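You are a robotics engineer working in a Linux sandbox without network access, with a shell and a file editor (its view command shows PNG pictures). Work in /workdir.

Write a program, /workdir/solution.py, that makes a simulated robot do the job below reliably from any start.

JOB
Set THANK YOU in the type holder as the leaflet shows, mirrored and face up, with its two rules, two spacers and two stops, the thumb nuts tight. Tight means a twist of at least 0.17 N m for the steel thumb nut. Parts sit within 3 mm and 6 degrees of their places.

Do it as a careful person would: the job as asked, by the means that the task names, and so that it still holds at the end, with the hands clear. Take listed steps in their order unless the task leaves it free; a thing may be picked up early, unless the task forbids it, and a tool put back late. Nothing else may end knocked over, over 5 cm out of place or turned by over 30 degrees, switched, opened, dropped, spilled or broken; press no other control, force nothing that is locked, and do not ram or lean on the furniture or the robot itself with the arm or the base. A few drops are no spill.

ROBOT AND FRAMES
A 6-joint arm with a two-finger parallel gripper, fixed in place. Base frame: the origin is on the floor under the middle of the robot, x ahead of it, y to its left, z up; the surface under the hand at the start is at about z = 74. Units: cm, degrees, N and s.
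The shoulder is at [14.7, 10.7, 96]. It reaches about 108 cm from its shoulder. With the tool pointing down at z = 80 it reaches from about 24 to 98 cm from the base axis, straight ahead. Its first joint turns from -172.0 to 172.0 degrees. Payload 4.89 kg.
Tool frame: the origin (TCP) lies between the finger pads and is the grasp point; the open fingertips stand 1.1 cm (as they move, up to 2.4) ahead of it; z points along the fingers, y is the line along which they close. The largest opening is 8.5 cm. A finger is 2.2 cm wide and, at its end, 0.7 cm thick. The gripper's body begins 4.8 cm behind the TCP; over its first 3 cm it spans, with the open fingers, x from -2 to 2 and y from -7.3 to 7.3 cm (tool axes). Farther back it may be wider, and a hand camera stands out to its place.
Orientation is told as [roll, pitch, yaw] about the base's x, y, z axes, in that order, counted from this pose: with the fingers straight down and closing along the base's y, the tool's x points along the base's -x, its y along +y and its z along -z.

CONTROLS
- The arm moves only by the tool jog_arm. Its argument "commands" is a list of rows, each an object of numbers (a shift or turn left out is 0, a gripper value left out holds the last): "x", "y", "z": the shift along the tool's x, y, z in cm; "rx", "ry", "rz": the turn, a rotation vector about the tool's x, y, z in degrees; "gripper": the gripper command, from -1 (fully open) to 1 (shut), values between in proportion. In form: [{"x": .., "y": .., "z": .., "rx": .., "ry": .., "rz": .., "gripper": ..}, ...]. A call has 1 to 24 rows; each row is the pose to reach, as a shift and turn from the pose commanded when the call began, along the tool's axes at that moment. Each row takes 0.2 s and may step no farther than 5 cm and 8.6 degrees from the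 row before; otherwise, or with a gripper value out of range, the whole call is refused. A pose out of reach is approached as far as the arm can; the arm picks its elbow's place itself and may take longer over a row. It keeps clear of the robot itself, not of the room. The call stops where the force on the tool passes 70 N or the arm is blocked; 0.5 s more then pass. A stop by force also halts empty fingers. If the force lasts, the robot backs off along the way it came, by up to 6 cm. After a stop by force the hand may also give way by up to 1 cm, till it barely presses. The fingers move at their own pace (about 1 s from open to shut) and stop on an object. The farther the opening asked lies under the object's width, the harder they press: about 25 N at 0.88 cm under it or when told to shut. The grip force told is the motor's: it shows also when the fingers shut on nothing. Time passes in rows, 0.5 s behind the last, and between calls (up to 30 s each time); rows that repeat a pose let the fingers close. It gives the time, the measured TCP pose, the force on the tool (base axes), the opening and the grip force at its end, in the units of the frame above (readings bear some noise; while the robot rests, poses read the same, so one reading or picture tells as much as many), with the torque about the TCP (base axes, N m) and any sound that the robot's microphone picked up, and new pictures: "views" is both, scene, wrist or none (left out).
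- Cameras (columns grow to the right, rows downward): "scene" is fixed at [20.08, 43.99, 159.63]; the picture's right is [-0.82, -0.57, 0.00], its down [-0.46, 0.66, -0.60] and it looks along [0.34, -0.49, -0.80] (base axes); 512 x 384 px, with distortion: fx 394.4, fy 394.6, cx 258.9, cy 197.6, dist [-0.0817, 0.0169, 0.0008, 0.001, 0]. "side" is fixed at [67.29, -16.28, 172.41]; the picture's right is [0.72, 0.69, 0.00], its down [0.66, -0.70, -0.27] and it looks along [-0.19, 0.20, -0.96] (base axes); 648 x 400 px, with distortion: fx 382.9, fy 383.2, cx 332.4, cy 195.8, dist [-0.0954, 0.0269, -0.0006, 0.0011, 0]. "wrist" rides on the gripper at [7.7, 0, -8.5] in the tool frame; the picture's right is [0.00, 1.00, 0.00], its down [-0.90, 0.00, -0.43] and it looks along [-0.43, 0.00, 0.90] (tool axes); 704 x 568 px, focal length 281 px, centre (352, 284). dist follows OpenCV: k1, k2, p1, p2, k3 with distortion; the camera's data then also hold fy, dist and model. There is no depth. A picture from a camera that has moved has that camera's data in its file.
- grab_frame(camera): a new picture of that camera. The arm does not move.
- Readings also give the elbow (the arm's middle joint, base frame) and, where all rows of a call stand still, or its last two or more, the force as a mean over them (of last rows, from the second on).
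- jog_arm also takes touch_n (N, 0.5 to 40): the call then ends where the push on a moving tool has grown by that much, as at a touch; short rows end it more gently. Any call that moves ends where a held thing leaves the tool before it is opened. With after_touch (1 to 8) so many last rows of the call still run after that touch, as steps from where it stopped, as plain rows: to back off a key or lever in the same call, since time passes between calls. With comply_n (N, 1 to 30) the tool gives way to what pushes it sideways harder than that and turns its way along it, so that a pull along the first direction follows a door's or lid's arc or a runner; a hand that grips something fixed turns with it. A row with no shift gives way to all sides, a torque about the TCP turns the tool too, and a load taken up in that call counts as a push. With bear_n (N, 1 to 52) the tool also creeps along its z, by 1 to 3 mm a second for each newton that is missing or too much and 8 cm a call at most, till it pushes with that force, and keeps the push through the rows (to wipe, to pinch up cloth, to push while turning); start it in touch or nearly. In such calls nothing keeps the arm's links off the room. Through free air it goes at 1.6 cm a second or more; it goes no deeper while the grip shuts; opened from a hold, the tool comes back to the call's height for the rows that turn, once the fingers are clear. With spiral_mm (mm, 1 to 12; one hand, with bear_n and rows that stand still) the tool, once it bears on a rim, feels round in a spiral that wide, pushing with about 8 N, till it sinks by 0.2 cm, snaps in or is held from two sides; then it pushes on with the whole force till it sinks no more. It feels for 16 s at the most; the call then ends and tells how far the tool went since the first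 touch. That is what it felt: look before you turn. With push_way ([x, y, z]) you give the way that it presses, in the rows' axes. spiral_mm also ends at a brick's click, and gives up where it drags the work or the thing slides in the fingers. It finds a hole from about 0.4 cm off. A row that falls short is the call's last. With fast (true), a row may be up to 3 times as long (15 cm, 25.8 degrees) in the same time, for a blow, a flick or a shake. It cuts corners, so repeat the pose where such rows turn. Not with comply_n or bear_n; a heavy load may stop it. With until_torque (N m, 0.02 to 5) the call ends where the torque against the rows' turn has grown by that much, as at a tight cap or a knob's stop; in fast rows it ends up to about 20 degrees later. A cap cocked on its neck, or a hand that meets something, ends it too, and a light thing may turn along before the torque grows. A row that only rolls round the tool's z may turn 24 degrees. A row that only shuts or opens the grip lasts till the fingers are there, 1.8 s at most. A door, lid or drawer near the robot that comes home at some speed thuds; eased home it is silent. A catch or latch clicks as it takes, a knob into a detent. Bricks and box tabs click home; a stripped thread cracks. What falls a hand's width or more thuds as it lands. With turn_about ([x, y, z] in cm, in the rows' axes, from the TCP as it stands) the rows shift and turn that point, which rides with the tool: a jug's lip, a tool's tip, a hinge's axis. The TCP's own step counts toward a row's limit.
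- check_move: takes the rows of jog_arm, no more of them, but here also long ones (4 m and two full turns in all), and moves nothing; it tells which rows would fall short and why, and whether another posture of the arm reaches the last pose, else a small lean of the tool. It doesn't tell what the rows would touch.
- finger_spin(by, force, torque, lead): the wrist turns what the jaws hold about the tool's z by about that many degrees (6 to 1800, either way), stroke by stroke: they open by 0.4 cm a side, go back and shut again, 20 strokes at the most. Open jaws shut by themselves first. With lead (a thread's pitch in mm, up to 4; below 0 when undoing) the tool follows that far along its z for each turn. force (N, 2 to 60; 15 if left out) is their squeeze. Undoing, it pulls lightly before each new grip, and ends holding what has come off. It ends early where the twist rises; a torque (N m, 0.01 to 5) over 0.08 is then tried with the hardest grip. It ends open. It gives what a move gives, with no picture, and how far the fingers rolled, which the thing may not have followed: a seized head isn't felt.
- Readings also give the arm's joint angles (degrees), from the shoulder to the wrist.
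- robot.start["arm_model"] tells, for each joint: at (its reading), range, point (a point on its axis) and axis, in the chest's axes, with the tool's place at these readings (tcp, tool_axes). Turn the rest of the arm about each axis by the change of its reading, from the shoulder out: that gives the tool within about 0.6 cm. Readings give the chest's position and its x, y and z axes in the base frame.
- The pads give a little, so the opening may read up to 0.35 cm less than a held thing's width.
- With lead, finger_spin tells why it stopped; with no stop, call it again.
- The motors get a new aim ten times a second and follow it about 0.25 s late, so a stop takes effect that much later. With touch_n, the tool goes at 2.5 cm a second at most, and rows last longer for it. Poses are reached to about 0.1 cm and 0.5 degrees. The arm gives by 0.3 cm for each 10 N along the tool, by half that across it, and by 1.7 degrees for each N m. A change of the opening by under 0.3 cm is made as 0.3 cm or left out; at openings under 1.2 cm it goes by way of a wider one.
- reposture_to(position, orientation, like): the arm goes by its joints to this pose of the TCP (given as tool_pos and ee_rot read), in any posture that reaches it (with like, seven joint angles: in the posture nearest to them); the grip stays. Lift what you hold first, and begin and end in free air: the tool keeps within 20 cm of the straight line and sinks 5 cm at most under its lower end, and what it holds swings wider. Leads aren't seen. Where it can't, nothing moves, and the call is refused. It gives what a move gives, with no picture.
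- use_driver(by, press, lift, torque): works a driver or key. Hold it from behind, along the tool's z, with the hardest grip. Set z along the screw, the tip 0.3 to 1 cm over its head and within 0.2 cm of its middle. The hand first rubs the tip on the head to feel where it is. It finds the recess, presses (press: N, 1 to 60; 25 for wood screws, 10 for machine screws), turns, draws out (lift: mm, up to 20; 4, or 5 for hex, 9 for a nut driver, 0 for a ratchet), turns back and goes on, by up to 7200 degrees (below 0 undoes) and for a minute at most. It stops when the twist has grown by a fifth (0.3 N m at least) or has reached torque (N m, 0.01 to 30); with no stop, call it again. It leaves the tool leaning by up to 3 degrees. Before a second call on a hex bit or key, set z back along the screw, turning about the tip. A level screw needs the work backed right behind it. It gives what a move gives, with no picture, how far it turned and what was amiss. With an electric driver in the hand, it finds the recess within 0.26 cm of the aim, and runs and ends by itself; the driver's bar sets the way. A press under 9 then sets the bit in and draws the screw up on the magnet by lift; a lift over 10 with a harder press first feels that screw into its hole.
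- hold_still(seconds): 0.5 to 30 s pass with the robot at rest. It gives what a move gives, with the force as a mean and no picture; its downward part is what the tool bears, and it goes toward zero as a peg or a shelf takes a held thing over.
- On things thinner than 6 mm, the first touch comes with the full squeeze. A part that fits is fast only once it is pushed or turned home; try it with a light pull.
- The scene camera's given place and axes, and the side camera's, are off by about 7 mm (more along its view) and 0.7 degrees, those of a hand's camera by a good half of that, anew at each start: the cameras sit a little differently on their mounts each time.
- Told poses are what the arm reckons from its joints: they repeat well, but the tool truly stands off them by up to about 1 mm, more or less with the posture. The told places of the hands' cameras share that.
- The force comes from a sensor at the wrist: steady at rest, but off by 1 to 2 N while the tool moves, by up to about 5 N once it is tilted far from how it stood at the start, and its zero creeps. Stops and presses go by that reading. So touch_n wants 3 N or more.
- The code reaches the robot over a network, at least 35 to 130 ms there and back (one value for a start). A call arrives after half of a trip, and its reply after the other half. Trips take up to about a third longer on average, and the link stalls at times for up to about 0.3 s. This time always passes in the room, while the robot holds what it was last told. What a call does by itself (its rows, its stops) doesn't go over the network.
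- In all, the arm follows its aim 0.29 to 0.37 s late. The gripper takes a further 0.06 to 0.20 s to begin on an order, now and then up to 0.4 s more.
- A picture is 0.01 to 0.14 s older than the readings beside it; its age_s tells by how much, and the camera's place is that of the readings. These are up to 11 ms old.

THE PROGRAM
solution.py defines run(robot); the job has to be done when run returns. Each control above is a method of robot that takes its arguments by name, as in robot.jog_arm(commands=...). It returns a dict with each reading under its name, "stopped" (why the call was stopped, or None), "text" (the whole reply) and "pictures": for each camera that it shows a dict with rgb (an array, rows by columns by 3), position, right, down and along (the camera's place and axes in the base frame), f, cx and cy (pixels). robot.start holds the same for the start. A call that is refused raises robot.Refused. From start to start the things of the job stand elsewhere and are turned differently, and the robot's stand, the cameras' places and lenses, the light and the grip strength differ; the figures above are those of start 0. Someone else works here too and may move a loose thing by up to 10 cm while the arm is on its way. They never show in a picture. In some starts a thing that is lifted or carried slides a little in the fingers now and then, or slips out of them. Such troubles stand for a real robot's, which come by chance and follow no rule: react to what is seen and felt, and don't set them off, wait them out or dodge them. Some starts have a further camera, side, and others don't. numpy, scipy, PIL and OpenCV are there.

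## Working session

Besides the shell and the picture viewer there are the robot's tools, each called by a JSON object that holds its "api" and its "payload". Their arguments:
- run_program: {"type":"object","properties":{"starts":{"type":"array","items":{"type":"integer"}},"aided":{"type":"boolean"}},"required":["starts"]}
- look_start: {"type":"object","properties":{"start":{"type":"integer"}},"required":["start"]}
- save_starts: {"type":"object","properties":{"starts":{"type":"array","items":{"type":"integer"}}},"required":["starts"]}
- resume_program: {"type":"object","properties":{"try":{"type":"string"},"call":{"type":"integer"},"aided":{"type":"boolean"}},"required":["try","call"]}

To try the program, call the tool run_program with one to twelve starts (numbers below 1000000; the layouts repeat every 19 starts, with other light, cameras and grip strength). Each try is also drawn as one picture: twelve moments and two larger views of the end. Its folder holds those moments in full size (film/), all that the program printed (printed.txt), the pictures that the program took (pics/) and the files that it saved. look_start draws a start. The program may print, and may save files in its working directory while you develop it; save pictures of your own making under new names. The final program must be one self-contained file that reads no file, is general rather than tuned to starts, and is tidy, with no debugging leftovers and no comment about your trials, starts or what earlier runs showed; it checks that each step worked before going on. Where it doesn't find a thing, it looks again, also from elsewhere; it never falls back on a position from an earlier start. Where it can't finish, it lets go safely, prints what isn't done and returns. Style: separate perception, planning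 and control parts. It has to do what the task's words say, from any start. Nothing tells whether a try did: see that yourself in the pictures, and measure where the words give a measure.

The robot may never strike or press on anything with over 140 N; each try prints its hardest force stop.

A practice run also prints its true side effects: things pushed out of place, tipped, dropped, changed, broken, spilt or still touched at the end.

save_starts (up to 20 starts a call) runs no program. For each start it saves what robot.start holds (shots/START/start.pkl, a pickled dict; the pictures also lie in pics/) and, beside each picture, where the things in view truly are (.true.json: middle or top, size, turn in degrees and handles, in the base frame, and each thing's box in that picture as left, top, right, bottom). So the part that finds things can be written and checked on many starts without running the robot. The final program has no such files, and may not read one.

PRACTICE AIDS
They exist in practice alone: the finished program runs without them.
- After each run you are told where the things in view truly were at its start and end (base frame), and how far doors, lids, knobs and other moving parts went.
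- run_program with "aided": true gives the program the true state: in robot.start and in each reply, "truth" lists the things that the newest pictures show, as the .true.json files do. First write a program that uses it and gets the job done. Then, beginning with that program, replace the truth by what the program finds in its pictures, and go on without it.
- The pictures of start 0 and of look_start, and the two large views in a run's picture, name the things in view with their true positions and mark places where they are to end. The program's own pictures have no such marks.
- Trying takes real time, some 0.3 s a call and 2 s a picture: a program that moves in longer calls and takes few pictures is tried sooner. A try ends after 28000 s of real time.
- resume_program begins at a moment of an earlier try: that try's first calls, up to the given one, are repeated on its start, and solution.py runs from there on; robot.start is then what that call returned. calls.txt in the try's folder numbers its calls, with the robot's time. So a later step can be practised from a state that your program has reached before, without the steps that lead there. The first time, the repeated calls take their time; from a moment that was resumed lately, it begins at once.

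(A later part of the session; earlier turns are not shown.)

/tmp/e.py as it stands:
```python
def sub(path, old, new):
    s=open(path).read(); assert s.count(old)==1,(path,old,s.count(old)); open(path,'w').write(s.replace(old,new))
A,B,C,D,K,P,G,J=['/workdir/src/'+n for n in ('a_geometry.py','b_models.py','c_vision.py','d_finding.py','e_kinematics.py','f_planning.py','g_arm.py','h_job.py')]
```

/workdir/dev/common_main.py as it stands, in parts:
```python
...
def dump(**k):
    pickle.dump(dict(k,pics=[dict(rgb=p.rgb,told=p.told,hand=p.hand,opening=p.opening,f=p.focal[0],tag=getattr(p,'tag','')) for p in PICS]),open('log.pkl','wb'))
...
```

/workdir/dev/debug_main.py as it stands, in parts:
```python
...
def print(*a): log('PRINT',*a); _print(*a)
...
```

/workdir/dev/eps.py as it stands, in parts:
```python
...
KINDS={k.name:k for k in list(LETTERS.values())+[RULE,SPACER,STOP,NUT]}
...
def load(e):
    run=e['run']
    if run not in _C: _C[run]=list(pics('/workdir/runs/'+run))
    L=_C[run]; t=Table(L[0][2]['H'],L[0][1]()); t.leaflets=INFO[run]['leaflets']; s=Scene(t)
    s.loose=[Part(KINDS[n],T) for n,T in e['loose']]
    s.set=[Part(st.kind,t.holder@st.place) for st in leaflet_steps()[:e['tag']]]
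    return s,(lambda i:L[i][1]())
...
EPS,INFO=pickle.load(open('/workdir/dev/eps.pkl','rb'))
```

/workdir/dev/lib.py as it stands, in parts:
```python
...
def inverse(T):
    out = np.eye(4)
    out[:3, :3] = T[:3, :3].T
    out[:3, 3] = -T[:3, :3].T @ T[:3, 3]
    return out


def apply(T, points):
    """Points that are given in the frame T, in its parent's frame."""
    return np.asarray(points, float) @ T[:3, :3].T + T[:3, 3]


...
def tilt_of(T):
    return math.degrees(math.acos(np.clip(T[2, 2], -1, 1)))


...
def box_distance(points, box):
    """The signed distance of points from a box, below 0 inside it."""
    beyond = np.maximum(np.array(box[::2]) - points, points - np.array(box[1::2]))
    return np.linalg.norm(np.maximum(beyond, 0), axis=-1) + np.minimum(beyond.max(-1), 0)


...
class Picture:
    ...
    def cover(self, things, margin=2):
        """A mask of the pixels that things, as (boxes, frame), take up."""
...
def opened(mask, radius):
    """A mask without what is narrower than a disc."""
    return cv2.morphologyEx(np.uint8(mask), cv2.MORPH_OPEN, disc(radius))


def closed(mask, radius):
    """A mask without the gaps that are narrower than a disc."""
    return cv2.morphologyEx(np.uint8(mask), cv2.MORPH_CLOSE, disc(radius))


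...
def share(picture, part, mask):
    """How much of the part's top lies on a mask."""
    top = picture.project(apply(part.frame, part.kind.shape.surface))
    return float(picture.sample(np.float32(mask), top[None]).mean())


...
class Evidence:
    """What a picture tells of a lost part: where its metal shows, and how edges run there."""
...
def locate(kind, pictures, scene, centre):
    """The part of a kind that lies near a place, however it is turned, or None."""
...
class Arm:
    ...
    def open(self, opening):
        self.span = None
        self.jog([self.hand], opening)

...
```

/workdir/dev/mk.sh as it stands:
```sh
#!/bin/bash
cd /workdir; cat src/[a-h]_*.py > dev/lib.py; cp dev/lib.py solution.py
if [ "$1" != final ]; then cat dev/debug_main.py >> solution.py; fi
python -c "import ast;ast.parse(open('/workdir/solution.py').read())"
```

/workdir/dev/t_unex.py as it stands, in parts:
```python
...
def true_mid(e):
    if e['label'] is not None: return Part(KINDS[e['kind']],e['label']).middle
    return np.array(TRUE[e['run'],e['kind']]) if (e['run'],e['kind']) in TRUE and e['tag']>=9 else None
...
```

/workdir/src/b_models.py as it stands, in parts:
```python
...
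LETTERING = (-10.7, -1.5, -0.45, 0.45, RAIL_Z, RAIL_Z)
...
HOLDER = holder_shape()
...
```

View /tmp/v.png

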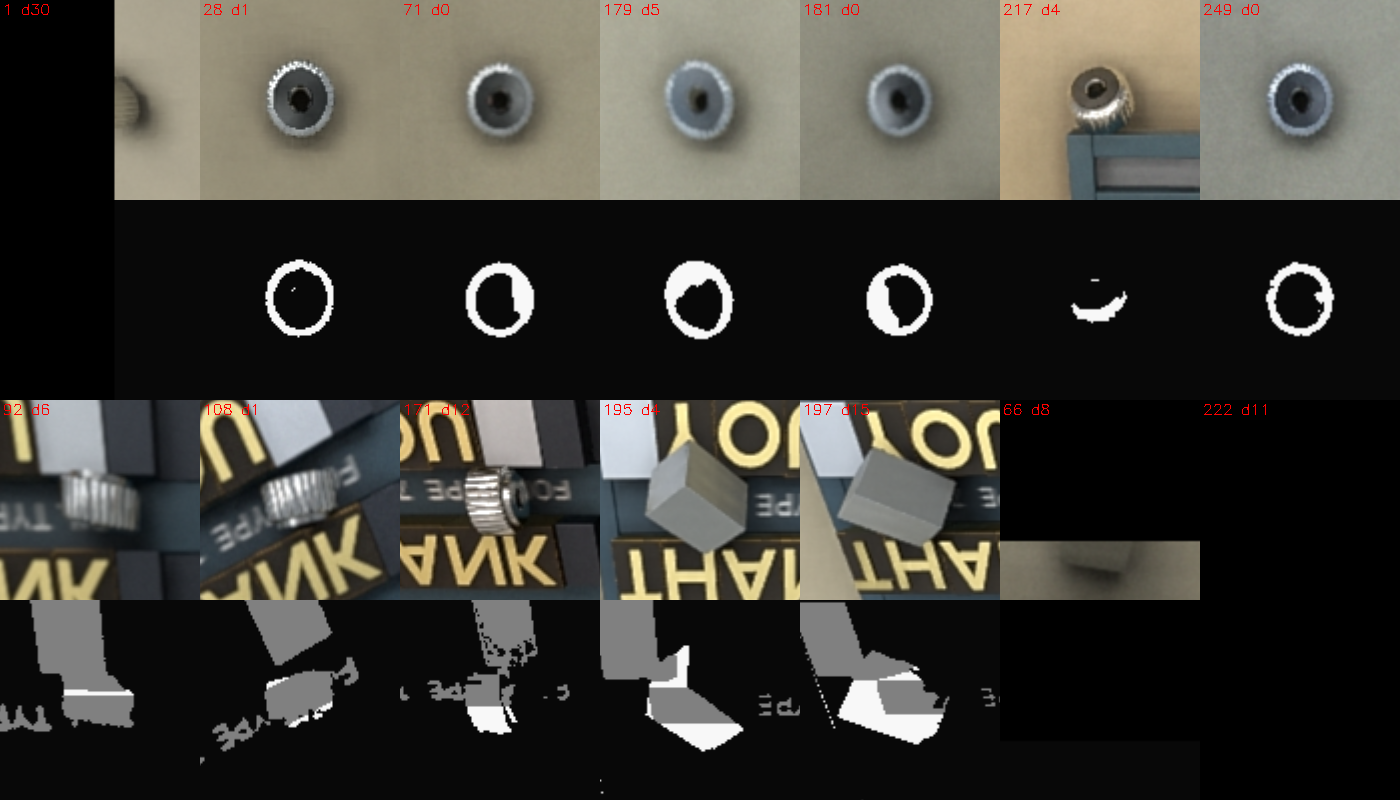

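```bash
cd /workdir; cat /tmp/e.py - > /tmp/e1.py <<'E'
sub(D,'''            return (blue > 0.12) & (blue < 0.42) & (light > -0.35) & ~floor
''','''            steel = (blue > 0.12) & (blue < 0.42) & (light > -0.35) & ~floor
            strokes = picture.cover([([LETTERING], self.holder)]) > opened(steel, 4)
            return steel & ~strokes
''')
sub(D,'''        marks = table.leaflets + [([LETTERING], table.holder)]
        known = picture.cover(marks + [part.solid for part in parts])
        similar = picture.cover(marks + [p.solid for p in parts if p.kind.metal == kind.metal])
''','''        known = picture.cover(table.leaflets + [part.solid for part in parts])
        similar = picture.cover(
            table.leaflets + [part.solid for part in parts if part.kind.metal == kind.metal])
''')
sub(D,'''    metal = opened(closed(metal, 2), 2)
''','''    metal = opened(ndimage.binary_fill_holes(closed(metal, 2)), 2)
''')
E
python /tmp/e1.py; bash dev/mk.sh; cd dev; OMP_NUM_THREADS=1 python t_unex.py
cat > t_loc2.py <<'E'
from t_unex import *
def one(a):
    cv2.setNumThreads(1); n,j=a; e=EPS[n]; l=e['locs'][j]; m=true_mid(e); sc,pic=load(e); k=KINDS[e['kind']]
    P=[pic(i) for i in l['pics']]; r=locate(k,P,sc,l['at'])
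    fill=np.mean([share(p,r,Evidence(p,sc,k).metal>=0) for p in P]) if r else 0
    return dict(n=n,j=j,kind=k.name,off=math.dist(l['at'],m[:2]),oq=l['q'],od=np.linalg.norm(l['mid']-m) if l['mid'] is not None else 99,q=r.quality if r else 0,d=np.linalg.norm(r.middle-m) if r else 99,fill=fill,T=r.frame if r else None,
        tilt=(abs(tilt_of(r.frame)-tilt_of(e['label'])) if r and e['label'] is not None else 0),on=bool(box_distance(apply(inverse(sc.table.holder),m),(*HOLDER.boxes[0][:4],-9,9))<0.5))
if __name__=='__main__':
    sel=eval('lambda n,e,l,m,on:'+sys.argv[1]); A=[]
    for n,e in enumerate(EPS):
        m=true_mid(e)
        if m is None: continue
        on=box_distance(apply(inverse(INFO[e['run']]['H']),m),(*HOLDER.boxes[0][:4],-9,9))<0.5
        A+=[(n,j) for j,l in enumerate(e['locs']) if sel(n,e,l,m,on)]
    with mp.Pool(2) as pool: R=pool.map(one,A,1)
    pickle.dump(R,open(sys.argv[2],'wb'))
    good=[r for r in R if r['d']<0.4 and r['tilt']<10]
    print(len(R),'good',len(good),'old good',sum(r['od']<0.4 for r in R)); 
    print('good q/fill',' '.join('%s%.2f/%.2f'%(r['kind'][:2],r['q'],r['fill']) for r in sorted(good,key=lambda r:r['q'])[:25]))
    print('low fill',' '.join('%s%.2f/%.2f'%(r['kind'][:2],r['q'],r['fill']) for r in sorted(good,key=lambda r:r['fill'])[:15]))
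    for r in R:
        if not any(r is g for g in good) and (r['q']>0 or r['off']<4): print('%(n)d.%(j)d %(kind)s off %(off).1f old q%(oq).2f d%(od).1f new q%(q).2f d%(d).1f tilt %(tilt).0f fill %(fill).2f'%r)
E
time OMP_NUM_THREADS=1 python t_loc2.py "on and e['kind'] in ('nut','spacer')" /tmp/r1.pkl
```

```text
('black', False) 8 old hit/false [8 2] new [8 3] new misses []
('black', True) 8 old hit/false [ 8 10] new [ 6 11] new misses [18, 212]
('brass', False) 65 old hit/false [64  1] new [64  1] new misses [222]
('brass', True) 37 old hit/false [37  0] new [37  1] new misses []
('nut', False) 59 old hit/false [45 19] new [56  4] new misses [1, 2, 217]
('nut', True) 24 old hit/false [ 6 29] new [23  1] new misses [171]
('spacer', False) 30 old hit/false [29 17] new [29  1] new misses [66]
('spacer', True) 20 old hit/false [ 5 31] new [13  4] new misses [197, 199, 202, 204, 205, 206, 207]
87 good 28 old good 20
good q/fill nu0.57/0.19 nu0.57/0.49 nu0.58/0.25 nu0.61/0.29 nu0.62/0.32 nu0.63/0.31 nu0.63/0.52 nu0.64/0.49 nu0.64/0.45 nu0.67/0.44 nu0.68/0.44 nu0.68/0.50 nu0.69/0.54 sp0.70/0.05 nu0.73/0.30 sp0.73/0.46 sp0.74/0.49 nu0.74/0.57 nu0.75/0.49 nu0.79/0.66 sp0.82/0.44 sp0.86/0.55 sp0.87/0.76 sp0.88/0.55 sp0.88/0.55
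low fill sp0.70/0.05 nu0.57/0.19 nu0.58/0.25 nu0.61/0.29 nu0.73/0.30 nu0.63/0.31 nu0.62/0.32 nu0.67/0.44 sp0.96/0.44 nu0.68/0.44 sp0.82/0.44 nu0.64/0.45 sp0.73/0.46 nu0.57/0.49 nu0.64/0.49
53.0 nut off 12.1 old q0.45 d12.6 new q0.34 d12.3 tilt 54 fill 0.37
92.0 nut off 7.8 old q0.39 d8.2 new q0.40 d8.3 tilt 7 fill 0.21
97.0 nut off 7.4 old q0.36 d6.4 new q0.38 d6.8 tilt 42 fill 0.02
97.1 nut off 8.1 old q0.46 d7.4 new q0.43 d8.7 tilt 38 fill 0.19
105.0 spacer off 7.0 old q0.31 d6.6 new q0.31 d7.0 tilt 54 fill 0.06
108.1 nut off 8.8 old q0.43 d9.2 new q0.40 d10.1 tilt 4 fill 0.03
124.0 nut off 7.4 old q0.37 d8.3 new q0.45 d10.3 tilt 7 fill 0.03
146.0 nut off 5.0 old q0.36 d5.6 new q0.57 d0.6 tilt 0 fill 0.31
146.1 nut off 5.5 old q0.65 d6.7 new q0.56 d0.7 tilt 0 fill 0.29
147.0 nut off 11.2 old q0.43 d11.9 new q0.30 d12.7 tilt 0 fill 0.02
147.1 nut off 8.8 old q0.44 d8.1 new q0.41 d9.3 tilt 0 fill 0.09
147.2 nut off 6.5 old q0.70 d6.6 new q0.54 d0.7 tilt 0 fill 0.24
148.0 nut off 13.8 old q0.51 d13.7 new q0.39 d13.4 tilt 0 fill 0.00
148.1 nut off 8.6 old q0.44 d9.0 new q0.38 d8.5 tilt 0 fill 0.05
149.0 nut off 7.8 old q0.59 d7.8 new q0.45 d7.4 tilt 0 fill 0.01
150.0 nut off 7.4 old q0.58 d5.9 new q0.48 d6.5 tilt 0 fill 0.04
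151.0 nut off 7.5 old q0.40 d8.3 new q0.36 d8.3 tilt 0 fill 0.20
151.1 nut off 5.4 old q0.51 d5.5 new q0.53 d0.8 tilt 0 fill 0.31
152.0 nut off 7.5 old q0.39 d8.6 new q0.39 d8.1 tilt 0 fill 0.03
153.0 nut off 7.4 old q0.40 d8.7 new q0.36 d8.1 tilt 0 fill 0.03
153.1 nut off 5.3 old q0.48 d5.8 new q0.60 d0.7 tilt 0 fill 0.30
154.1 nut off 7.4 old q0.36 d6.1 new q0.36 d8.5 tilt 0 fill 0.21
155.0 nut off 5.6 old q0.50 d6.2 new q0.53 d0.4 tilt 0 fill 0.28
155.1 nut off 7.3 old q0.37 d8.1 new q0.33 d8.4 tilt 0 fill 0.01
156.0 nut off 13.9 old q0.42 d11.7 new q0.43 d14.1 tilt 0 fill 0.00
156.1 nut off 7.4 old q0.28 d6.7 new q0.27 d7.5 tilt 0 fill 0.01
156.2 nut off 5.3 old q0.50 d4.8 new q0.53 d0.6 tilt 0 fill 0.27
157.0 nut off 5.5 old q0.61 d6.7 new q0.50 d0.7 tilt 0 fill 0.29
158.0 nut off 9.3 old q0.42 d9.8 new q0.45 d9.0 tilt 0 fill 0.12
158.1 nut off 6.6 old q0.52 d6.2 new q0.52 d0.8 tilt 0 fill 0.33
196.0 spacer off 8.7 old q0.38 d13.2 new q0.39 d10.0 tilt 0 fill 0.11
196.1 spacer off 14.2 old q0.40 d14.6 new q0.35 d12.4 tilt 0 fill 0.02
196.2 spacer off 8.6 old q0.39 d13.1 new q0.37 d11.1 tilt 0 fill 0.11
197.0 spacer off 15.2 old q0.36 d14.9 new q0.36 d14.7 tilt 0 fill 0.14
197.1 spacer off 8.7 old q0.43 d10.1 new q0.53 d10.0 tilt 0 fill 0.12
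198.0 spacer off 14.7 old q0.44 d14.6 new q0.37 d14.7 tilt 0 fill 0.08
198.2 spacer off 10.0 old q0.36 d13.0 new q0.39 d10.1 tilt 0 fill 0.14
199.0 spacer off 15.2 old q0.42 d14.6 new q0.50 d14.7 tilt 0 fill 0.18
199.1 spacer off 8.6 old q0.46 d10.0 new q0.47 d9.8 tilt 0 fill 0.08
200.0 spacer off 14.7 old q0.33 d14.5 new q0.35 d14.7 tilt 0 fill 0.11
200.3 spacer off 9.9 old q0.50 d10.1 new q0.50 d10.2 tilt 0 fill 0.11
201.0 spacer off 14.6 old q0.42 d14.5 new q0.31 d14.9 tilt 0 fill 0.03
201.1 spacer off 10.0 old q0.38 d13.0 new q0.46 d10.1 tilt 0 fill 0.10
202.0 spacer off 15.2 old q0.41 d14.8 new q0.39 d14.7 tilt 0 fill 0.12
202.1 spacer off 8.7 old q0.46 d9.2 new q0.46 d10.0 tilt 0 fill 0.09
203.0 spacer off 14.9 old q0.34 d14.6 new q0.32 d14.8 tilt 0 fill 0.09
203.1 spacer off 5.6 old q0.24 d5.4 new q0.41 d4.4 tilt 0 fill 0.03
203.2 spacer off 9.1 old q0.55 d13.2 new q0.57 d10.1 tilt 0 fill 0.01
204.0 spacer off 15.1 old q0.38 d14.8 new q0.38 d14.6 tilt 0 fill 0.13
204.1 spacer off 12.4 old q0.50 d12.6 new q0.39 d14.9 tilt 0 fill 0.11
205.0 spacer off 15.3 old q0.36 d14.7 new q0.34 d15.2 tilt 0 fill 0.12
205.1 spacer off 12.5 old q0.49 d12.3 new q0.39 d14.8 tilt 0 fill 0.05
206.0 spacer off 15.2 old q0.30 d14.7 new q0.42 d15.2 tilt 0 fill 0.08
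206.1 spacer off 12.3 old q0.46 d12.3 new q0.44 d12.3 tilt 0 fill 0.02
207.1 spacer off 12.2 old q0.45 d12.5 new q0.48 d12.2 tilt 0 fill 0.03
228.0 spacer off 8.5 old q0.28 d6.2 new q0.29 d7.9 tilt 21 fill 0.01
259.0 nut off 6.7 old q0.38 d7.9 new q0.59 d11.4 tilt 87 fill 0.10
real	3m9.041s
user	5m52.455s
sys	0m8.752s
```

```bash
cd /workdir; wc -l src/*.py; cat src/d_finding.py
```

```text
   140 src/a_geometry.py
   301 src/b_models.py
   229 src/c_vision.py
   511 src/d_finding.py
    90 src/e_kinematics.py
   329 src/f_planning.py
   109 src/g_arm.py
   478 src/h_job.py
  2187 total
# ======================================================================================
# Perception: finding the parts and the leaflets
# ======================================================================================

def disc(radius):
    return cv2.getStructuringElement(cv2.MORPH_ELLIPSE, (2 * round(radius) + 1,) * 2)


def opened(mask, radius):
    """A mask without what is narrower than a disc."""
    return cv2.morphologyEx(np.uint8(mask), cv2.MORPH_OPEN, disc(radius))


def closed(mask, radius):
    """A mask without the gaps that are narrower than a disc."""
    return cv2.morphologyEx(np.uint8(mask), cv2.MORPH_CLOSE, disc(radius))


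class Pattern:
    """The tops of some kinds as two-tone pictures, each (kind, outline, bright polygons)."""

    FINE = 0.02

    def __init__(self, tops, level, spacing, turn_step):
        self.kinds = [top[0] for top in tops]
        self.level = level
        self.turns = np.arange(0, max(kind.period for kind in self.kinds), turn_step)
        half = np.abs(np.concatenate([top[1] for top in tops])).max(0)
        axes = [np.arange(-(h // s), h // s + 1) * s for h, s in zip(half, spacing)]
        self.points = np.stack(np.meshgrid(*axes), -1).reshape(-1, 2)
        self.masks = np.float32([self._paint([outline]) > 0.6 for _, outline, _ in tops]).T
        tones = np.float32([self._paint(bright) for _, _, bright in tops]).T
        tones = (tones - (tones * self.masks).sum(0) / self.masks.sum(0)) * self.masks
        self.tones = tones / np.linalg.norm(tones, axis=0)

    def _paint(self, polygons):
        canvas = np.zeros((601, 601), np.float32)
        outlines = [np.int32(np.round(np.array(p) / self.FINE)) + 300 for p in polygons]
        cv2.fillPoly(canvas, outlines, 1)
        columns, rows = np.int32(np.round(self.points / self.FINE)).T + 300
        return cv2.GaussianBlur(canvas, (0, 0), 0.08 / self.FINE)[rows, columns]

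    def match(self, plan, seeds, step, noise):
        """The best correlation at each seed of a plan, with its kind's number and its turn."""
        best = np.zeros((len(seeds), 3))
        count = self.masks.sum(0)
        for turn in self.turns:
            x, y = np.float32(frame(yaw=turn)[:2, :2] @ self.points.T / step)
            patches = cv2.remap(plan, seeds[:, :1] + x, seeds[:, 1:] + y, cv2.INTER_LINEAR)
            spread = (patches * patches) @ self.masks - (patches @ self.masks) ** 2 / count
            scores = patches @ self.tones / np.sqrt(np.maximum(spread, 0) + count * noise ** 2)
            better = scores.max(1) > best[:, 0]
            best[better] = np.c_[scores.max(1), scores.argmax(1), np.full(len(seeds), turn)][better]
        return best


def rectangle(kind, margin=0.0):
    x, y = kind.length / 2 + margin, kind.width / 2 + margin
    return [(-x, -y), (x, -y), (x, y), (-x, y)]


LETTER_TOPS = Pattern([(k, rectangle(k, -0.1), GLYPHS[k.name]) for k in LETTERS.values()],
                      TYPE_HIGH, (0.14, 0.14), 8)
RULE_TOP = Pattern([(RULE, rectangle(RULE, -0.1), [STRIPE])], TYPE_HIGH, (0.6, 0.12), 1.5)
STOP_TOP = Pattern([(STOP, rectangle(STOP, 1.0), [rectangle(STOP, 1.2), rectangle(STOP, 0.15)])],
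                   STOP_FLAT, (0.45, 0.35), 8)
SPACER_TOP = Pattern([(SPACER, rectangle(SPACER, 0.5), [rectangle(SPACER)])],
                     SPACER.height, (0.2, 0.2), 10)
NUT_TOP = Pattern([(NUT, arc(0, 0, 1.6), [arc(0, 0, NUT_RADIUS)])], NUT.height, (0.2, 0.2), 10)


class Table:
    """The table top, with its colour in the wrist camera, the holder and the leaflets."""

    def __init__(self, holder, picture):
        self.holder = holder
        self.leaflets = []
        pixels = picture.plan_pixels(self.middle, 22, 14, 0.5)
        hidden = picture.hidden | picture.cover(self.fixtures)
        known = picture.sample(np.float32(hidden == 0), pixels) > 0.99
        colours = picture.sample(picture.smooth, pixels)[known]
        hues = blueness(colours)
        self.colour = colours[np.abs(hues - np.median(hues)) < 0.04].mean(0)

    @property
    def middle(self):
        return self.holder @ HOLDER_MIDDLE

    @property
    def z(self):
        return self.holder[2, 3]

    @property
    def fixtures(self):
        return [(HOLDER.boxes, self.holder)] + self.leaflets

    def on_holder(self, part):
        points = apply(inverse(self.holder) @ part.frame, part.kind.shape.surface)
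        return box_distance(points, (*HOLDER.boxes[0][:4], -9, 9)).min() < -0.4

    def within_reach(self, place):
        """Whether a place lies on this job's share of the table."""
        x, y, _ = apply(inverse(self.middle), (*place[:2], self.z))
        return abs(x) < 46 and -45 < y < 36

    def tones(self, picture):
        """How much lighter and how much bluer than the table the pixels are, as logarithms."""
        ratio = np.log((picture.smooth + 6) / (self.colour + 6))
        return ratio.mean(2), ratio[..., 2] - ratio[..., 0]

    def bare(self, picture):
        """A mask of the pixels that show the table, in light or shade."""
        light, blue = self.tones(picture)
        return np.uint8((blue > -0.13) & (blue < 0.11) & (light > -0.75) & (picture.hidden == 0))

    def metal(self, picture, name):
        """A mask of the pixels that have the colour of an upward face of a metal."""
        light, blue = self.tones(picture)
        light -= np.median(light[self.bare(picture) > 0])
        if name == "brass":
            face = (light < -0.6) | (light > cv2.blur(light, (31, 31)) + 0.3)
            return (blue < -0.25) | (face & (blue < 0.12))
        if name == "steel":  # the holder's floor is only a little bluer, and never very light
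            floor = (picture.cover(self.fixtures[:1]) > 0) & (blue > 0.3) & (light < 0.25)
            steel = (blue > 0.12) & (blue < 0.42) & (light > -0.35) & ~floor
            strokes = picture.cover([([LETTERING], self.holder)]) > opened(steel, 4)
            return steel & ~strokes
        return (blue > 0.18) & (blue < 0.48) & (light < -0.55)

    def find_leaflets(self, pictures):
        """Leaflets stand on the wide patches behind the holder where no picture shows the table."""
        step, half_x, half_y, strip = 0.25, 64, 9, self.middle @ frame(0, 19)
        bare = seen = 0
        for picture in pictures:
            pixels = picture.plan_pixels(strip, half_x, half_y, step)
            bare += picture.sample(np.float32(cv2.erode(self.bare(picture), disc(2))), pixels)
            seen += picture.sample(np.float32(picture.hidden == 0), pixels)
        solid = closed((seen > 0.5) & (bare < 0.5), 2)
        labels, count = ndimage.label(cv2.morphologyEx(solid, cv2.MORPH_OPEN, np.ones((17, 17))))
        self.leaflets = []
        for label in range(1, count + 1):
            columns = np.flatnonzero((labels == label).any(0))
            front = (labels == label).argmax(0)[columns]
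            if len(columns) * step > 8 and np.median(front) > 0:
                x, y = columns * step - half_x, front * step - half_y
                turn = np.median(np.arctan2(y[20:] - y[:-20], x[20:] - x[:-20]))
                turn = np.clip((turn + math.atan(np.polyfit(x, y, 1)[0])) / 2, -0.15, 0.15)
                foot = frame(x.mean(), np.median(y), roll=LEAFLET_SLOPE, yaw=math.degrees(turn))
                board = (x[0] - x.mean(), x[-1] - x.mean(), 0, LEAFLET_LENGTH, -0.3, 0)
                self.leaflets.append(([board], strip @ foot))


def find_parts(picture, table, centre, half, hidden):
    """The upright parts that stand on a square of the table."""
    step = 0.12
    light, blue = table.tones(picture)
    shining = light > cv2.blur(light, (31, 31)) + 0.3
    brass = (blue < -0.2) | (light < -0.6) | (shining & (blue < 0.05))
    dark, steel = (light < -0.4) & (blue > 0), (light > -0.4) & (blue > 0.12)
    pixels = picture.plan_pixels(frame(*centre, table.z + 2), half, half, 2 * step)
    covered = picture.sample(np.float32((table.bare(picture) | hidden) == 0), pixels) > 0.5
    vast = opened(covered, 3.5 / (2 * step))
    found = []
    for pattern, image, colour, radius, noise in (
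            (RULE_TOP, light, brass, 0.45, 0.08), (LETTER_TOPS, light, brass, 0.55, 0.08),
            (STOP_TOP, light, dark, 0.9, 0.08), (SPACER_TOP, blue, steel, 0.6, 0.03),
            (NUT_TOP, blue, steel, 0.6, 0.03)):
        pixels = picture.plan_pixels(frame(*centre, table.z + pattern.level), half, half, step)
        mask = closed(picture.sample(np.float32(colour & (hidden == 0)), pixels) > 0.5, 0.45 / step)
        mask = cv2.erode(mask, disc(radius / step)) > cv2.resize(vast, mask.shape)
        seeds = np.float32(np.argwhere(mask)[:30000, ::-1])
        if not len(seeds):
            continue
        scores, numbers, turns = pattern.match(picture.sample(image, pixels), seeds, step, noise).T
        places = np.c_[centre + (seeds - round(half / step)) * step, np.full(len(seeds), table.z)]
        while scores.max() > 0.55:
            best = scores.argmax()
            kind, T = pattern.kinds[int(numbers[best])], frame(*places[best], yaw=turns[best])
            for guess in [T, T @ frame(yaw=180)] if kind is STOP else [T]:
                part = settle(picture, Part(kind, guess), hidden)
                part.quality *= scores[best]
                found.append(part)
            scores[box_distance(apply(inverse(T), places), kind.box) < 0.5] = 0
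    return distinct(found, picture, table)


def distinct(found, picture, table):
    """Of the sightings that claim the same pixels, the best ones that stand on the table."""
    parts, taken = [], np.zeros_like(picture.hidden)
    for part in sorted(found, key=lambda part: -part.quality - 0.3 * (part.kind is RULE)):
        if part.quality > 0.5 and share(picture, part, taken) < 0.3 and not table.on_holder(part):
            parts.append(part)
            taken |= picture.cover([part.solid], 0)
    return parts


def share(picture, part, mask):
    """How much of the part's top lies on a mask."""
    top = picture.project(apply(part.frame, part.kind.shape.surface))
    return float(picture.sample(np.float32(mask), top[None]).mean())


def range_of(picture, T):
    """The distance of a place from the camera, counted longer the more it is seen aslant."""
    offset = picture.eye - T[:3, 3]
    return offset @ offset / offset[2]


def settle(picture, part, hidden):
    """The part, slid on its level till its edges fit the picture."""
    kind, T = part.kind, part.frame
    scale = picture.focal[0] / np.linalg.norm(picture.eye - T[:3, 3])
    coarse = (0.8 * scale, 0.6 * scale, 0.5 * scale) if kind.length > 5 else ()

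    def fitted(guess, reaches):
        return fit([lying(picture, kind.shape, guess, hidden)], (0, 0, 0), (1, 1, 8), reaches)

    result = fitted(T, coarse + (4, 3, 2, 1.5))
    T = slid(T, result.x)
    for guess in [T @ frame(x) for x in (-0.8, -0.4, 0.4, 0.8)] if kind is RULE else ():
        other = fitted(guess, (3, 2, 1.5))
        if other.support > result.support:
            result, T = other, slid(guess, other.x)
    shown = share(picture, Part(kind, T), hidden == 0)
    wholeness = min(1.0, shown + 0.2) if kind.length > 5 else shown ** 2
    return Part(kind, T, result.support * wholeness, range_of(picture, T))


def find_clutter(picture, table, centre, half, hidden):
    """The places on a square of the table where something unknown lies."""
    step = 0.2
    pixels = picture.plan_pixels(frame(*centre, table.z + 1.5), half, half, step)
    unknown = picture.sample(np.float32((table.bare(picture) | hidden) == 0), pixels) > 0.5
    unknown = opened(unknown, 0.5 / step)
    return centre + (np.argwhere(unknown[::2, ::2])[:, ::-1] * 2 - round(half / step)) * step


class Scene:
    """What is known to be on the table: loose parts, parts that are set, and unknown things."""

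    def __init__(self, table):
        self.table = table
        self.loose, self.set = [], []
        self.clutter = np.zeros((0, 2))

    def mask(self, picture, parts, margin=1):
        """The pixels that the gripper, the fixtures and some parts take up."""
        things = self.table.fixtures + [part.solid for part in parts]
        return picture.hidden | picture.cover(things, margin)

    def update(self, picture, centre, half):
        """Take in what a picture shows of a square of the table."""
        table, hidden = self.table, self.mask(picture, self.set)
        found = find_parts(picture, table, centre, half, hidden)
        bare = table.bare(picture) > hidden

        def gone(part):
            away = range_of(picture, part.frame)
            inside = np.abs(part.frame[:2, 3] - centre).max() < half - part.kind.length / 2 - 1
            if away < 25 and inside:
                return share(picture, part, hidden == 0) > 0.9 or share(picture, part, bare) > 0.6
            return away < 42 and share(picture, part, bare) > 0.8

        self.loose = [part for part in self.loose if not gone(part)]
        for part in found:
            rivals = [other for other in self.loose if other.overlaps(part)]
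            if all(part.supersedes(other) for other in rivals):
                self.loose = [other for other in self.loose if other not in rivals] + [part]
        self.note_clutter(picture, centre, half)

    def note_clutter(self, picture, centre, half):
        hidden = self.mask(picture, self.set + self.loose, margin=4)
        self.clutter = find_clutter(picture, self.table, centre, half, hidden)

    def screens(self, T):
        """The holder and the known parts close to a frame, each as (boxes, frame)."""
        close = [p.solid for p in self.set + self.loose if distance(p.frame, T) < 8]
        return self.table.fixtures[:1] + close

    def bears(self, part):
        """Whether a part would rest on the table or on known things, and not reach into them."""
        body = apply(part.frame, corners(part.kind.shape.boxes[0]))
        core, gap = (body + body.mean(0)) / 2, part.heights[0] - self.table.z
        for boxes, T in self.screens(part.frame):
            for box in boxes:
                if box_distance(apply(inverse(T), core), box).min() < -0.1:
                    return False
                lid = apply(inverse(part.frame) @ T, lid_points(box, 0.5))
                gap = min(gap, box_distance(lid, part.kind.box).min())
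        return gap < 0.4

    def forget(self, part):
        self.loose = [other for other in self.loose
                      if other.kind is not part.kind or not other.overlaps(part)]

    def nearest(self, part):
        """The newest sighting of a part, which may have been moved."""
        parts = [other for other in self.loose
                 if other.kind is part.kind and distance(other.frame, part.frame) < 13]
        if not parts:
            raise Trouble(f"the {part.kind.name} is no longer where it was")
        return min(parts, key=lambda other: distance(other.frame, part.frame))


# ======================================================================================
# Perception: a part that lies anyhow, as after a fall
# ======================================================================================

VIEW_DIRECTIONS = Rotation.create_group("I").apply(np.array([1, 2, 7]) / math.sqrt(54))


class Evidence:
    """What a picture tells of a lost part: where its metal shows, and how edges run there."""

    def __init__(self, picture, scene, kind):
        table, parts = scene.table, scene.set + scene.loose
        self.picture = picture
        known = picture.cover(table.leaflets + [part.solid for part in parts])
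        similar = picture.cover(
            table.leaflets + [part.solid for part in parts if part.kind.metal == kind.metal])
        self.metal = np.float32(np.where(table.metal(picture, kind.metal), similar == 0, -1))
        self.metal[picture.hidden > 0] = 0
        image = np.log(picture.smooth + 20)
        x, y = cv2.Sobel(image, -1, 1, 0) / 8, cv2.Sobel(image, -1, 0, 1) / 8
        strength = (x * x + y * y).sum(2) + 0.04 ** 2
        self.grain = np.dstack([(y * y - x * x).sum(2), (-2 * x * y).sum(2)]) / strength[..., None]
        self.grain[picture.hidden > 0] = 0
        self.grain[known > 0] *= 0.5

    def blur(self, pixels):
        """Set the maps to score poses on; the more blurred, the farther they reach."""
        self.maps = np.dstack([cv2.GaussianBlur(self.grain, (0, 0), pixels) * (1 + pixels / 1.5),
                               cv2.GaussianBlur(self.metal, (0, 0), pixels)])


def suspects(evidence, table, centre, half, step=0.4):
    """Points over a square of the table that show unexplained metal in the pictures."""
    across = np.arange(-half, half + step / 2, step)
    levels = table.z + np.arange(0.4, 11, step)
    grid = np.stack(np.meshgrid(centre[0] + across, centre[1] + across, levels), -1)
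    grid = grid.reshape(len(across), -1, 3)
    votes = np.array([e.picture.sample(e.metal, e.picture.project(grid)) for e in evidence])
    return grid[(votes.mean(0) > 0.35) & (votes.min(0) > -0.5)]


class PoseSearch:
    """Climbs from many random poses of a part to those that several pictures agree on."""

    def __init__(self, kind, evidence, table):
        self.kind, self.evidence, self.table = kind, evidence, table
        self.random = np.random.default_rng(0)
        shape, middle = kind.shape, kind.middle[:3, 3]
        every = max(1, len(shape.points) // 70)
        self.points, self.tangents = shape.points[::every] - middle, shape.tangents[::every]
        self.visible = np.array([shape.visible_from(middle + 20 * way)[::every]
                                 for way in VIEW_DIRECTIONS])
        faces, self.normals = shape.faces()
        self.faces, self.corners = faces - middle, corners(kind.box) - middle

    def score(self, turns, places):
        """How well poses, as rotation matrices and places of the middle, explain the pictures."""
        total = 0
        upward = np.maximum(turns[:, 2] @ self.normals.T - 0.3, 0)
        for view in self.evidence:
            picture, to_camera = view.picture, inverse(view.picture.camera)
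            turn = (to_camera[:3, :3] @ turns).transpose(0, 2, 1)
            place = apply(to_camera, places)[:, None]
            at = picture.lens(self.points @ turn + place)
            along = picture.lens((self.points + 0.05 * self.tangents) @ turn + place) - at
            angle = 2 * np.arctan2(along[..., 1], along[..., 0])
            grain = picture.sample(view.maps, at)
            match = grain[..., 0] * np.cos(angle) + grain[..., 1] * np.sin(angle)
            toward = np.einsum("nij,ni->nj", turns, picture.eye - places)
            visible = self.visible[(toward @ VIEW_DIRECTIONS.T).argmax(1)]
            metal = picture.sample(view.maps, picture.lens(self.faces @ turn + place))[..., 2]
            total += 2 * ((match - 0.2) * visible).mean(1) + (metal * upward).sum(1) / upward.sum(1)
        return total / len(self.evidence)

    def above_table(self, turns, places):
        """The places, raised where the part would reach into the table."""
        depth = (turns[:, 2] @ self.corners.T).min(1) if self.kind is not NUT else -0.65
        return np.c_[places[:, :2], np.maximum(places[:, 2], self.table.z - depth)]

    def variations(self, turns, places, size, count):
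        """Each pose, and others that move the part's corners by about `size` from it."""
        shape = count, len(turns), 6
        steps = self.random.normal(size=shape) * size * (self.random.random(shape) < 0.5)
        steps[0] = 0
        levers = np.hypot(self.corners[0], np.roll(self.corners[0], 1))[[2, 0, 1]]
        nudges = Rotation.from_rotvec(steps[..., 3:].reshape(-1, 3) / levers).as_matrix()
        turns, places = turns @ nudges.reshape(count, -1, 3, 3), places + steps[..., :3]
        places = self.above_table(turns.reshape(-1, 3, 3), places.reshape(-1, 3))
        return turns, places.reshape(count, -1, 3)

    def best(self, seeds, starts=6000, climbers=200, tries=12):
        """The frames of the part that score best, from seeds on or in it."""
        random = self.random
        lean = random.normal(size=(starts, 2)) * random.choice((0, 0.35), (starts, 1))
        turns = Rotation.from_rotvec(np.c_[lean, random.uniform(-np.pi, np.pi, starts)]).as_matrix()
        turns = turns @ np.array(QUARTER_TURNS)[random.integers(24, size=starts), :3, :3]
        places = random.choice(seeds, starts) + random.normal((0, 0, -0.6), 0.4, (starts, 3))
        turns, places = turns[None], self.above_table(turns, places)[None]
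        for size in np.geomspace(0.6, 0.06, 14):
            for view in self.evidence:
                view.blur(1 + 5 * size)
            scores = self.score(turns.reshape(-1, 3, 3), places.reshape(-1, 3))
            scores = scores.reshape(len(turns), -1)
            order = np.argsort(-scores.max(0))[:climbers]
            chosen = scores.argmax(0)[order], order
            turn, place = turns[chosen], places[chosen]
            turns, places = self.variations(turn, place, size, tries)
        return [frame(*p) @ turned(R) @ inverse(self.kind.middle) for R, p in zip(turn, place)]


def refine(kind, T, pictures, scene):
    """The part near the frame T, fitted to the edges in all pictures."""
    middle = T @ kind.middle

    def moved(x):
        return middle @ frame(*x) @ inverse(kind.middle)

    screens = scene.screens(T)
    sightings = [Sighting(p, kind.shape, lambda x, p=p: inverse(p.camera) @ moved(x), None, screens)
                 for p in pictures]
    result = fit(sightings, np.zeros(6), (0.3, 0.3, 0.3, 6, 6, 6), (6, 3.5, 2))
    return Part(kind, moved(result.x), result.support, 15.0, inspected=True), result.count


def alike(kind, A, B):
    """Whether a part looks about the same in two frames."""
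    step = inverse(A @ kind.middle) @ B @ kind.middle
    turn = max(tilt_of(step), abs(wrap(yaw_of(step), kind.period)))
    return np.linalg.norm(step[:3, 3]) < 0.5 and turn < 12


def locate(kind, pictures, scene, centre):
    """The part of a kind that lies near a place, however it is turned, or None."""
    table, evidence = scene.table, [Evidence(picture, scene, kind) for picture in pictures]
    seeds = suspects(evidence, table, centre, 3.5 + kind.length / 3)
    seeds = np.r_[seeds, [(*centre, table.z + 4)]]
    turns = [turn for turn in QUARTER_TURNS  # those that leave the outline much the same
             if np.abs(np.abs(turn[:3, :3]) @ kind.half - kind.half).max() < 0.45]
    poses = [T for T in PoseSearch(kind, evidence, table).best(seeds) if scene.bears(Part(kind, T))]
    guesses = []
    for T in (kind.turned(pose, turn) for pose in poses for turn in turns):
        if len(guesses) < 24 and not any(alike(kind, T, other) for other in guesses):
            guesses.append(T)
    fitted = [refine(kind, T, pictures, scene) for T in guesses]
    fitted = [(part, count) for part, count in fitted if scene.bears(part)]
    part, _ = max(fitted, key=lambda pair: (pair[0].quality - 0.4) * pair[1], default=(None, 0))
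    return part and part.plain(table.holder)


def unexplained(picture, scene, kind, half):
    """The places under the camera where the metal of a kind shows and no known part is."""
    step, centre, table = 0.15, picture.eye[:2], scene.table
    pixels = picture.plan_pixels(frame(*centre, table.z + 1.5), half, half, step)
    known = table.bare(picture) | scene.mask(picture, [])
    covered = picture.sample(np.float32(known == 0), pixels) > 0.5
    vast = cv2.dilate(opened(covered, 3.5 / step), disc(1 / step))
    metal = picture.sample(Evidence(picture, scene, kind).metal, pixels) > 0.5
    metal = opened(ndimage.binary_fill_holes(closed(metal, 2)), 2)
    _, _, sizes, middles = cv2.connectedComponentsWithStats(np.uint8(metal > vast))
    large = sizes[1:, cv2.CC_STAT_AREA] * step ** 2 > 0.18 * kind.length * kind.width
    places = centre + (middles[1:][large] - round(half / step)) * step
    return [place for place in places if table.within_reach(place)]


# ======================================================================================
# Perception: close measurements over the holder
# ======================================================================================

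def measure_holder(picture, holder, parts):
    """The holder as this picture shows it, which cancels the camera's and the arm's errors."""
    hidden = picture.hidden | picture.cover([part.solid for part in parts], 3)
    seen = inverse(picture.camera) @ holder
    sighting = Sighting(picture, HOLDER, lambda x: seen @ frame(*x[:3], yaw=x[3]), hidden)
    result = fit([sighting], np.zeros(4), (0.1, 0.1, 0.05, 0.2), (4, 3, 2, 1.5))
    return holder @ frame(*result.x[:3], yaw=result.x[3]) if result.support > 0.5 else holder


def measure_part(picture, kind, T, spread, hidden, screens=()):
    """The part near the frame T; `spread` tells how it may be shifted and turned about its top."""
    top, to_camera = frame(z=kind.height), inverse(picture.camera)

    def moved(x):
        return T @ top @ frame(*x) @ inverse(top)

    sighting = Sighting(picture, kind.shape, lambda x: to_camera @ moved(x), hidden, screens)
    result = fit([sighting], np.zeros(6), spread, (6, 4, 3, 2, 1.5))
    return Part(kind, moved(result.x), result.support * (result.count > 20))


def measure_held(picture, kind, held):
    """The part in the fingers: as it was gripped, unless it fits better slid along the pads."""
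    hidden = picture.cover([(finger_boxes(picture.opening), picture.hand)], 0)
    pads = frame(z=0.6 - finger_reach(picture.opening))

    def best(spread, *slides):
        guesses = [picture.hand @ pads @ frame(x, 0, z, pitch=pitch) @ inverse(pads) @ held
                   for x, z, pitch in itertools.product(*slides)]
        parts = [measure_part(picture, kind, T, spread, hidden) for T in guesses]
        return max(parts, key=lambda part: part.quality)

    firm = best((0.3, 0.1, 0.005, 0.1, 0.1, 0.1), (0, -0.3, 0.3), (0,), (0,))
    if kind is NUT:  # its one face tells too little of its height and lean
        return firm
    loose = best((0.3, 0.1, 0.3, 0.1, 5, 0.1), (0, -0.4, 0.4), (0, -0.5), (0, -12, 12))
    return loose if loose.quality > firm.quality + 0.08 else firm
```

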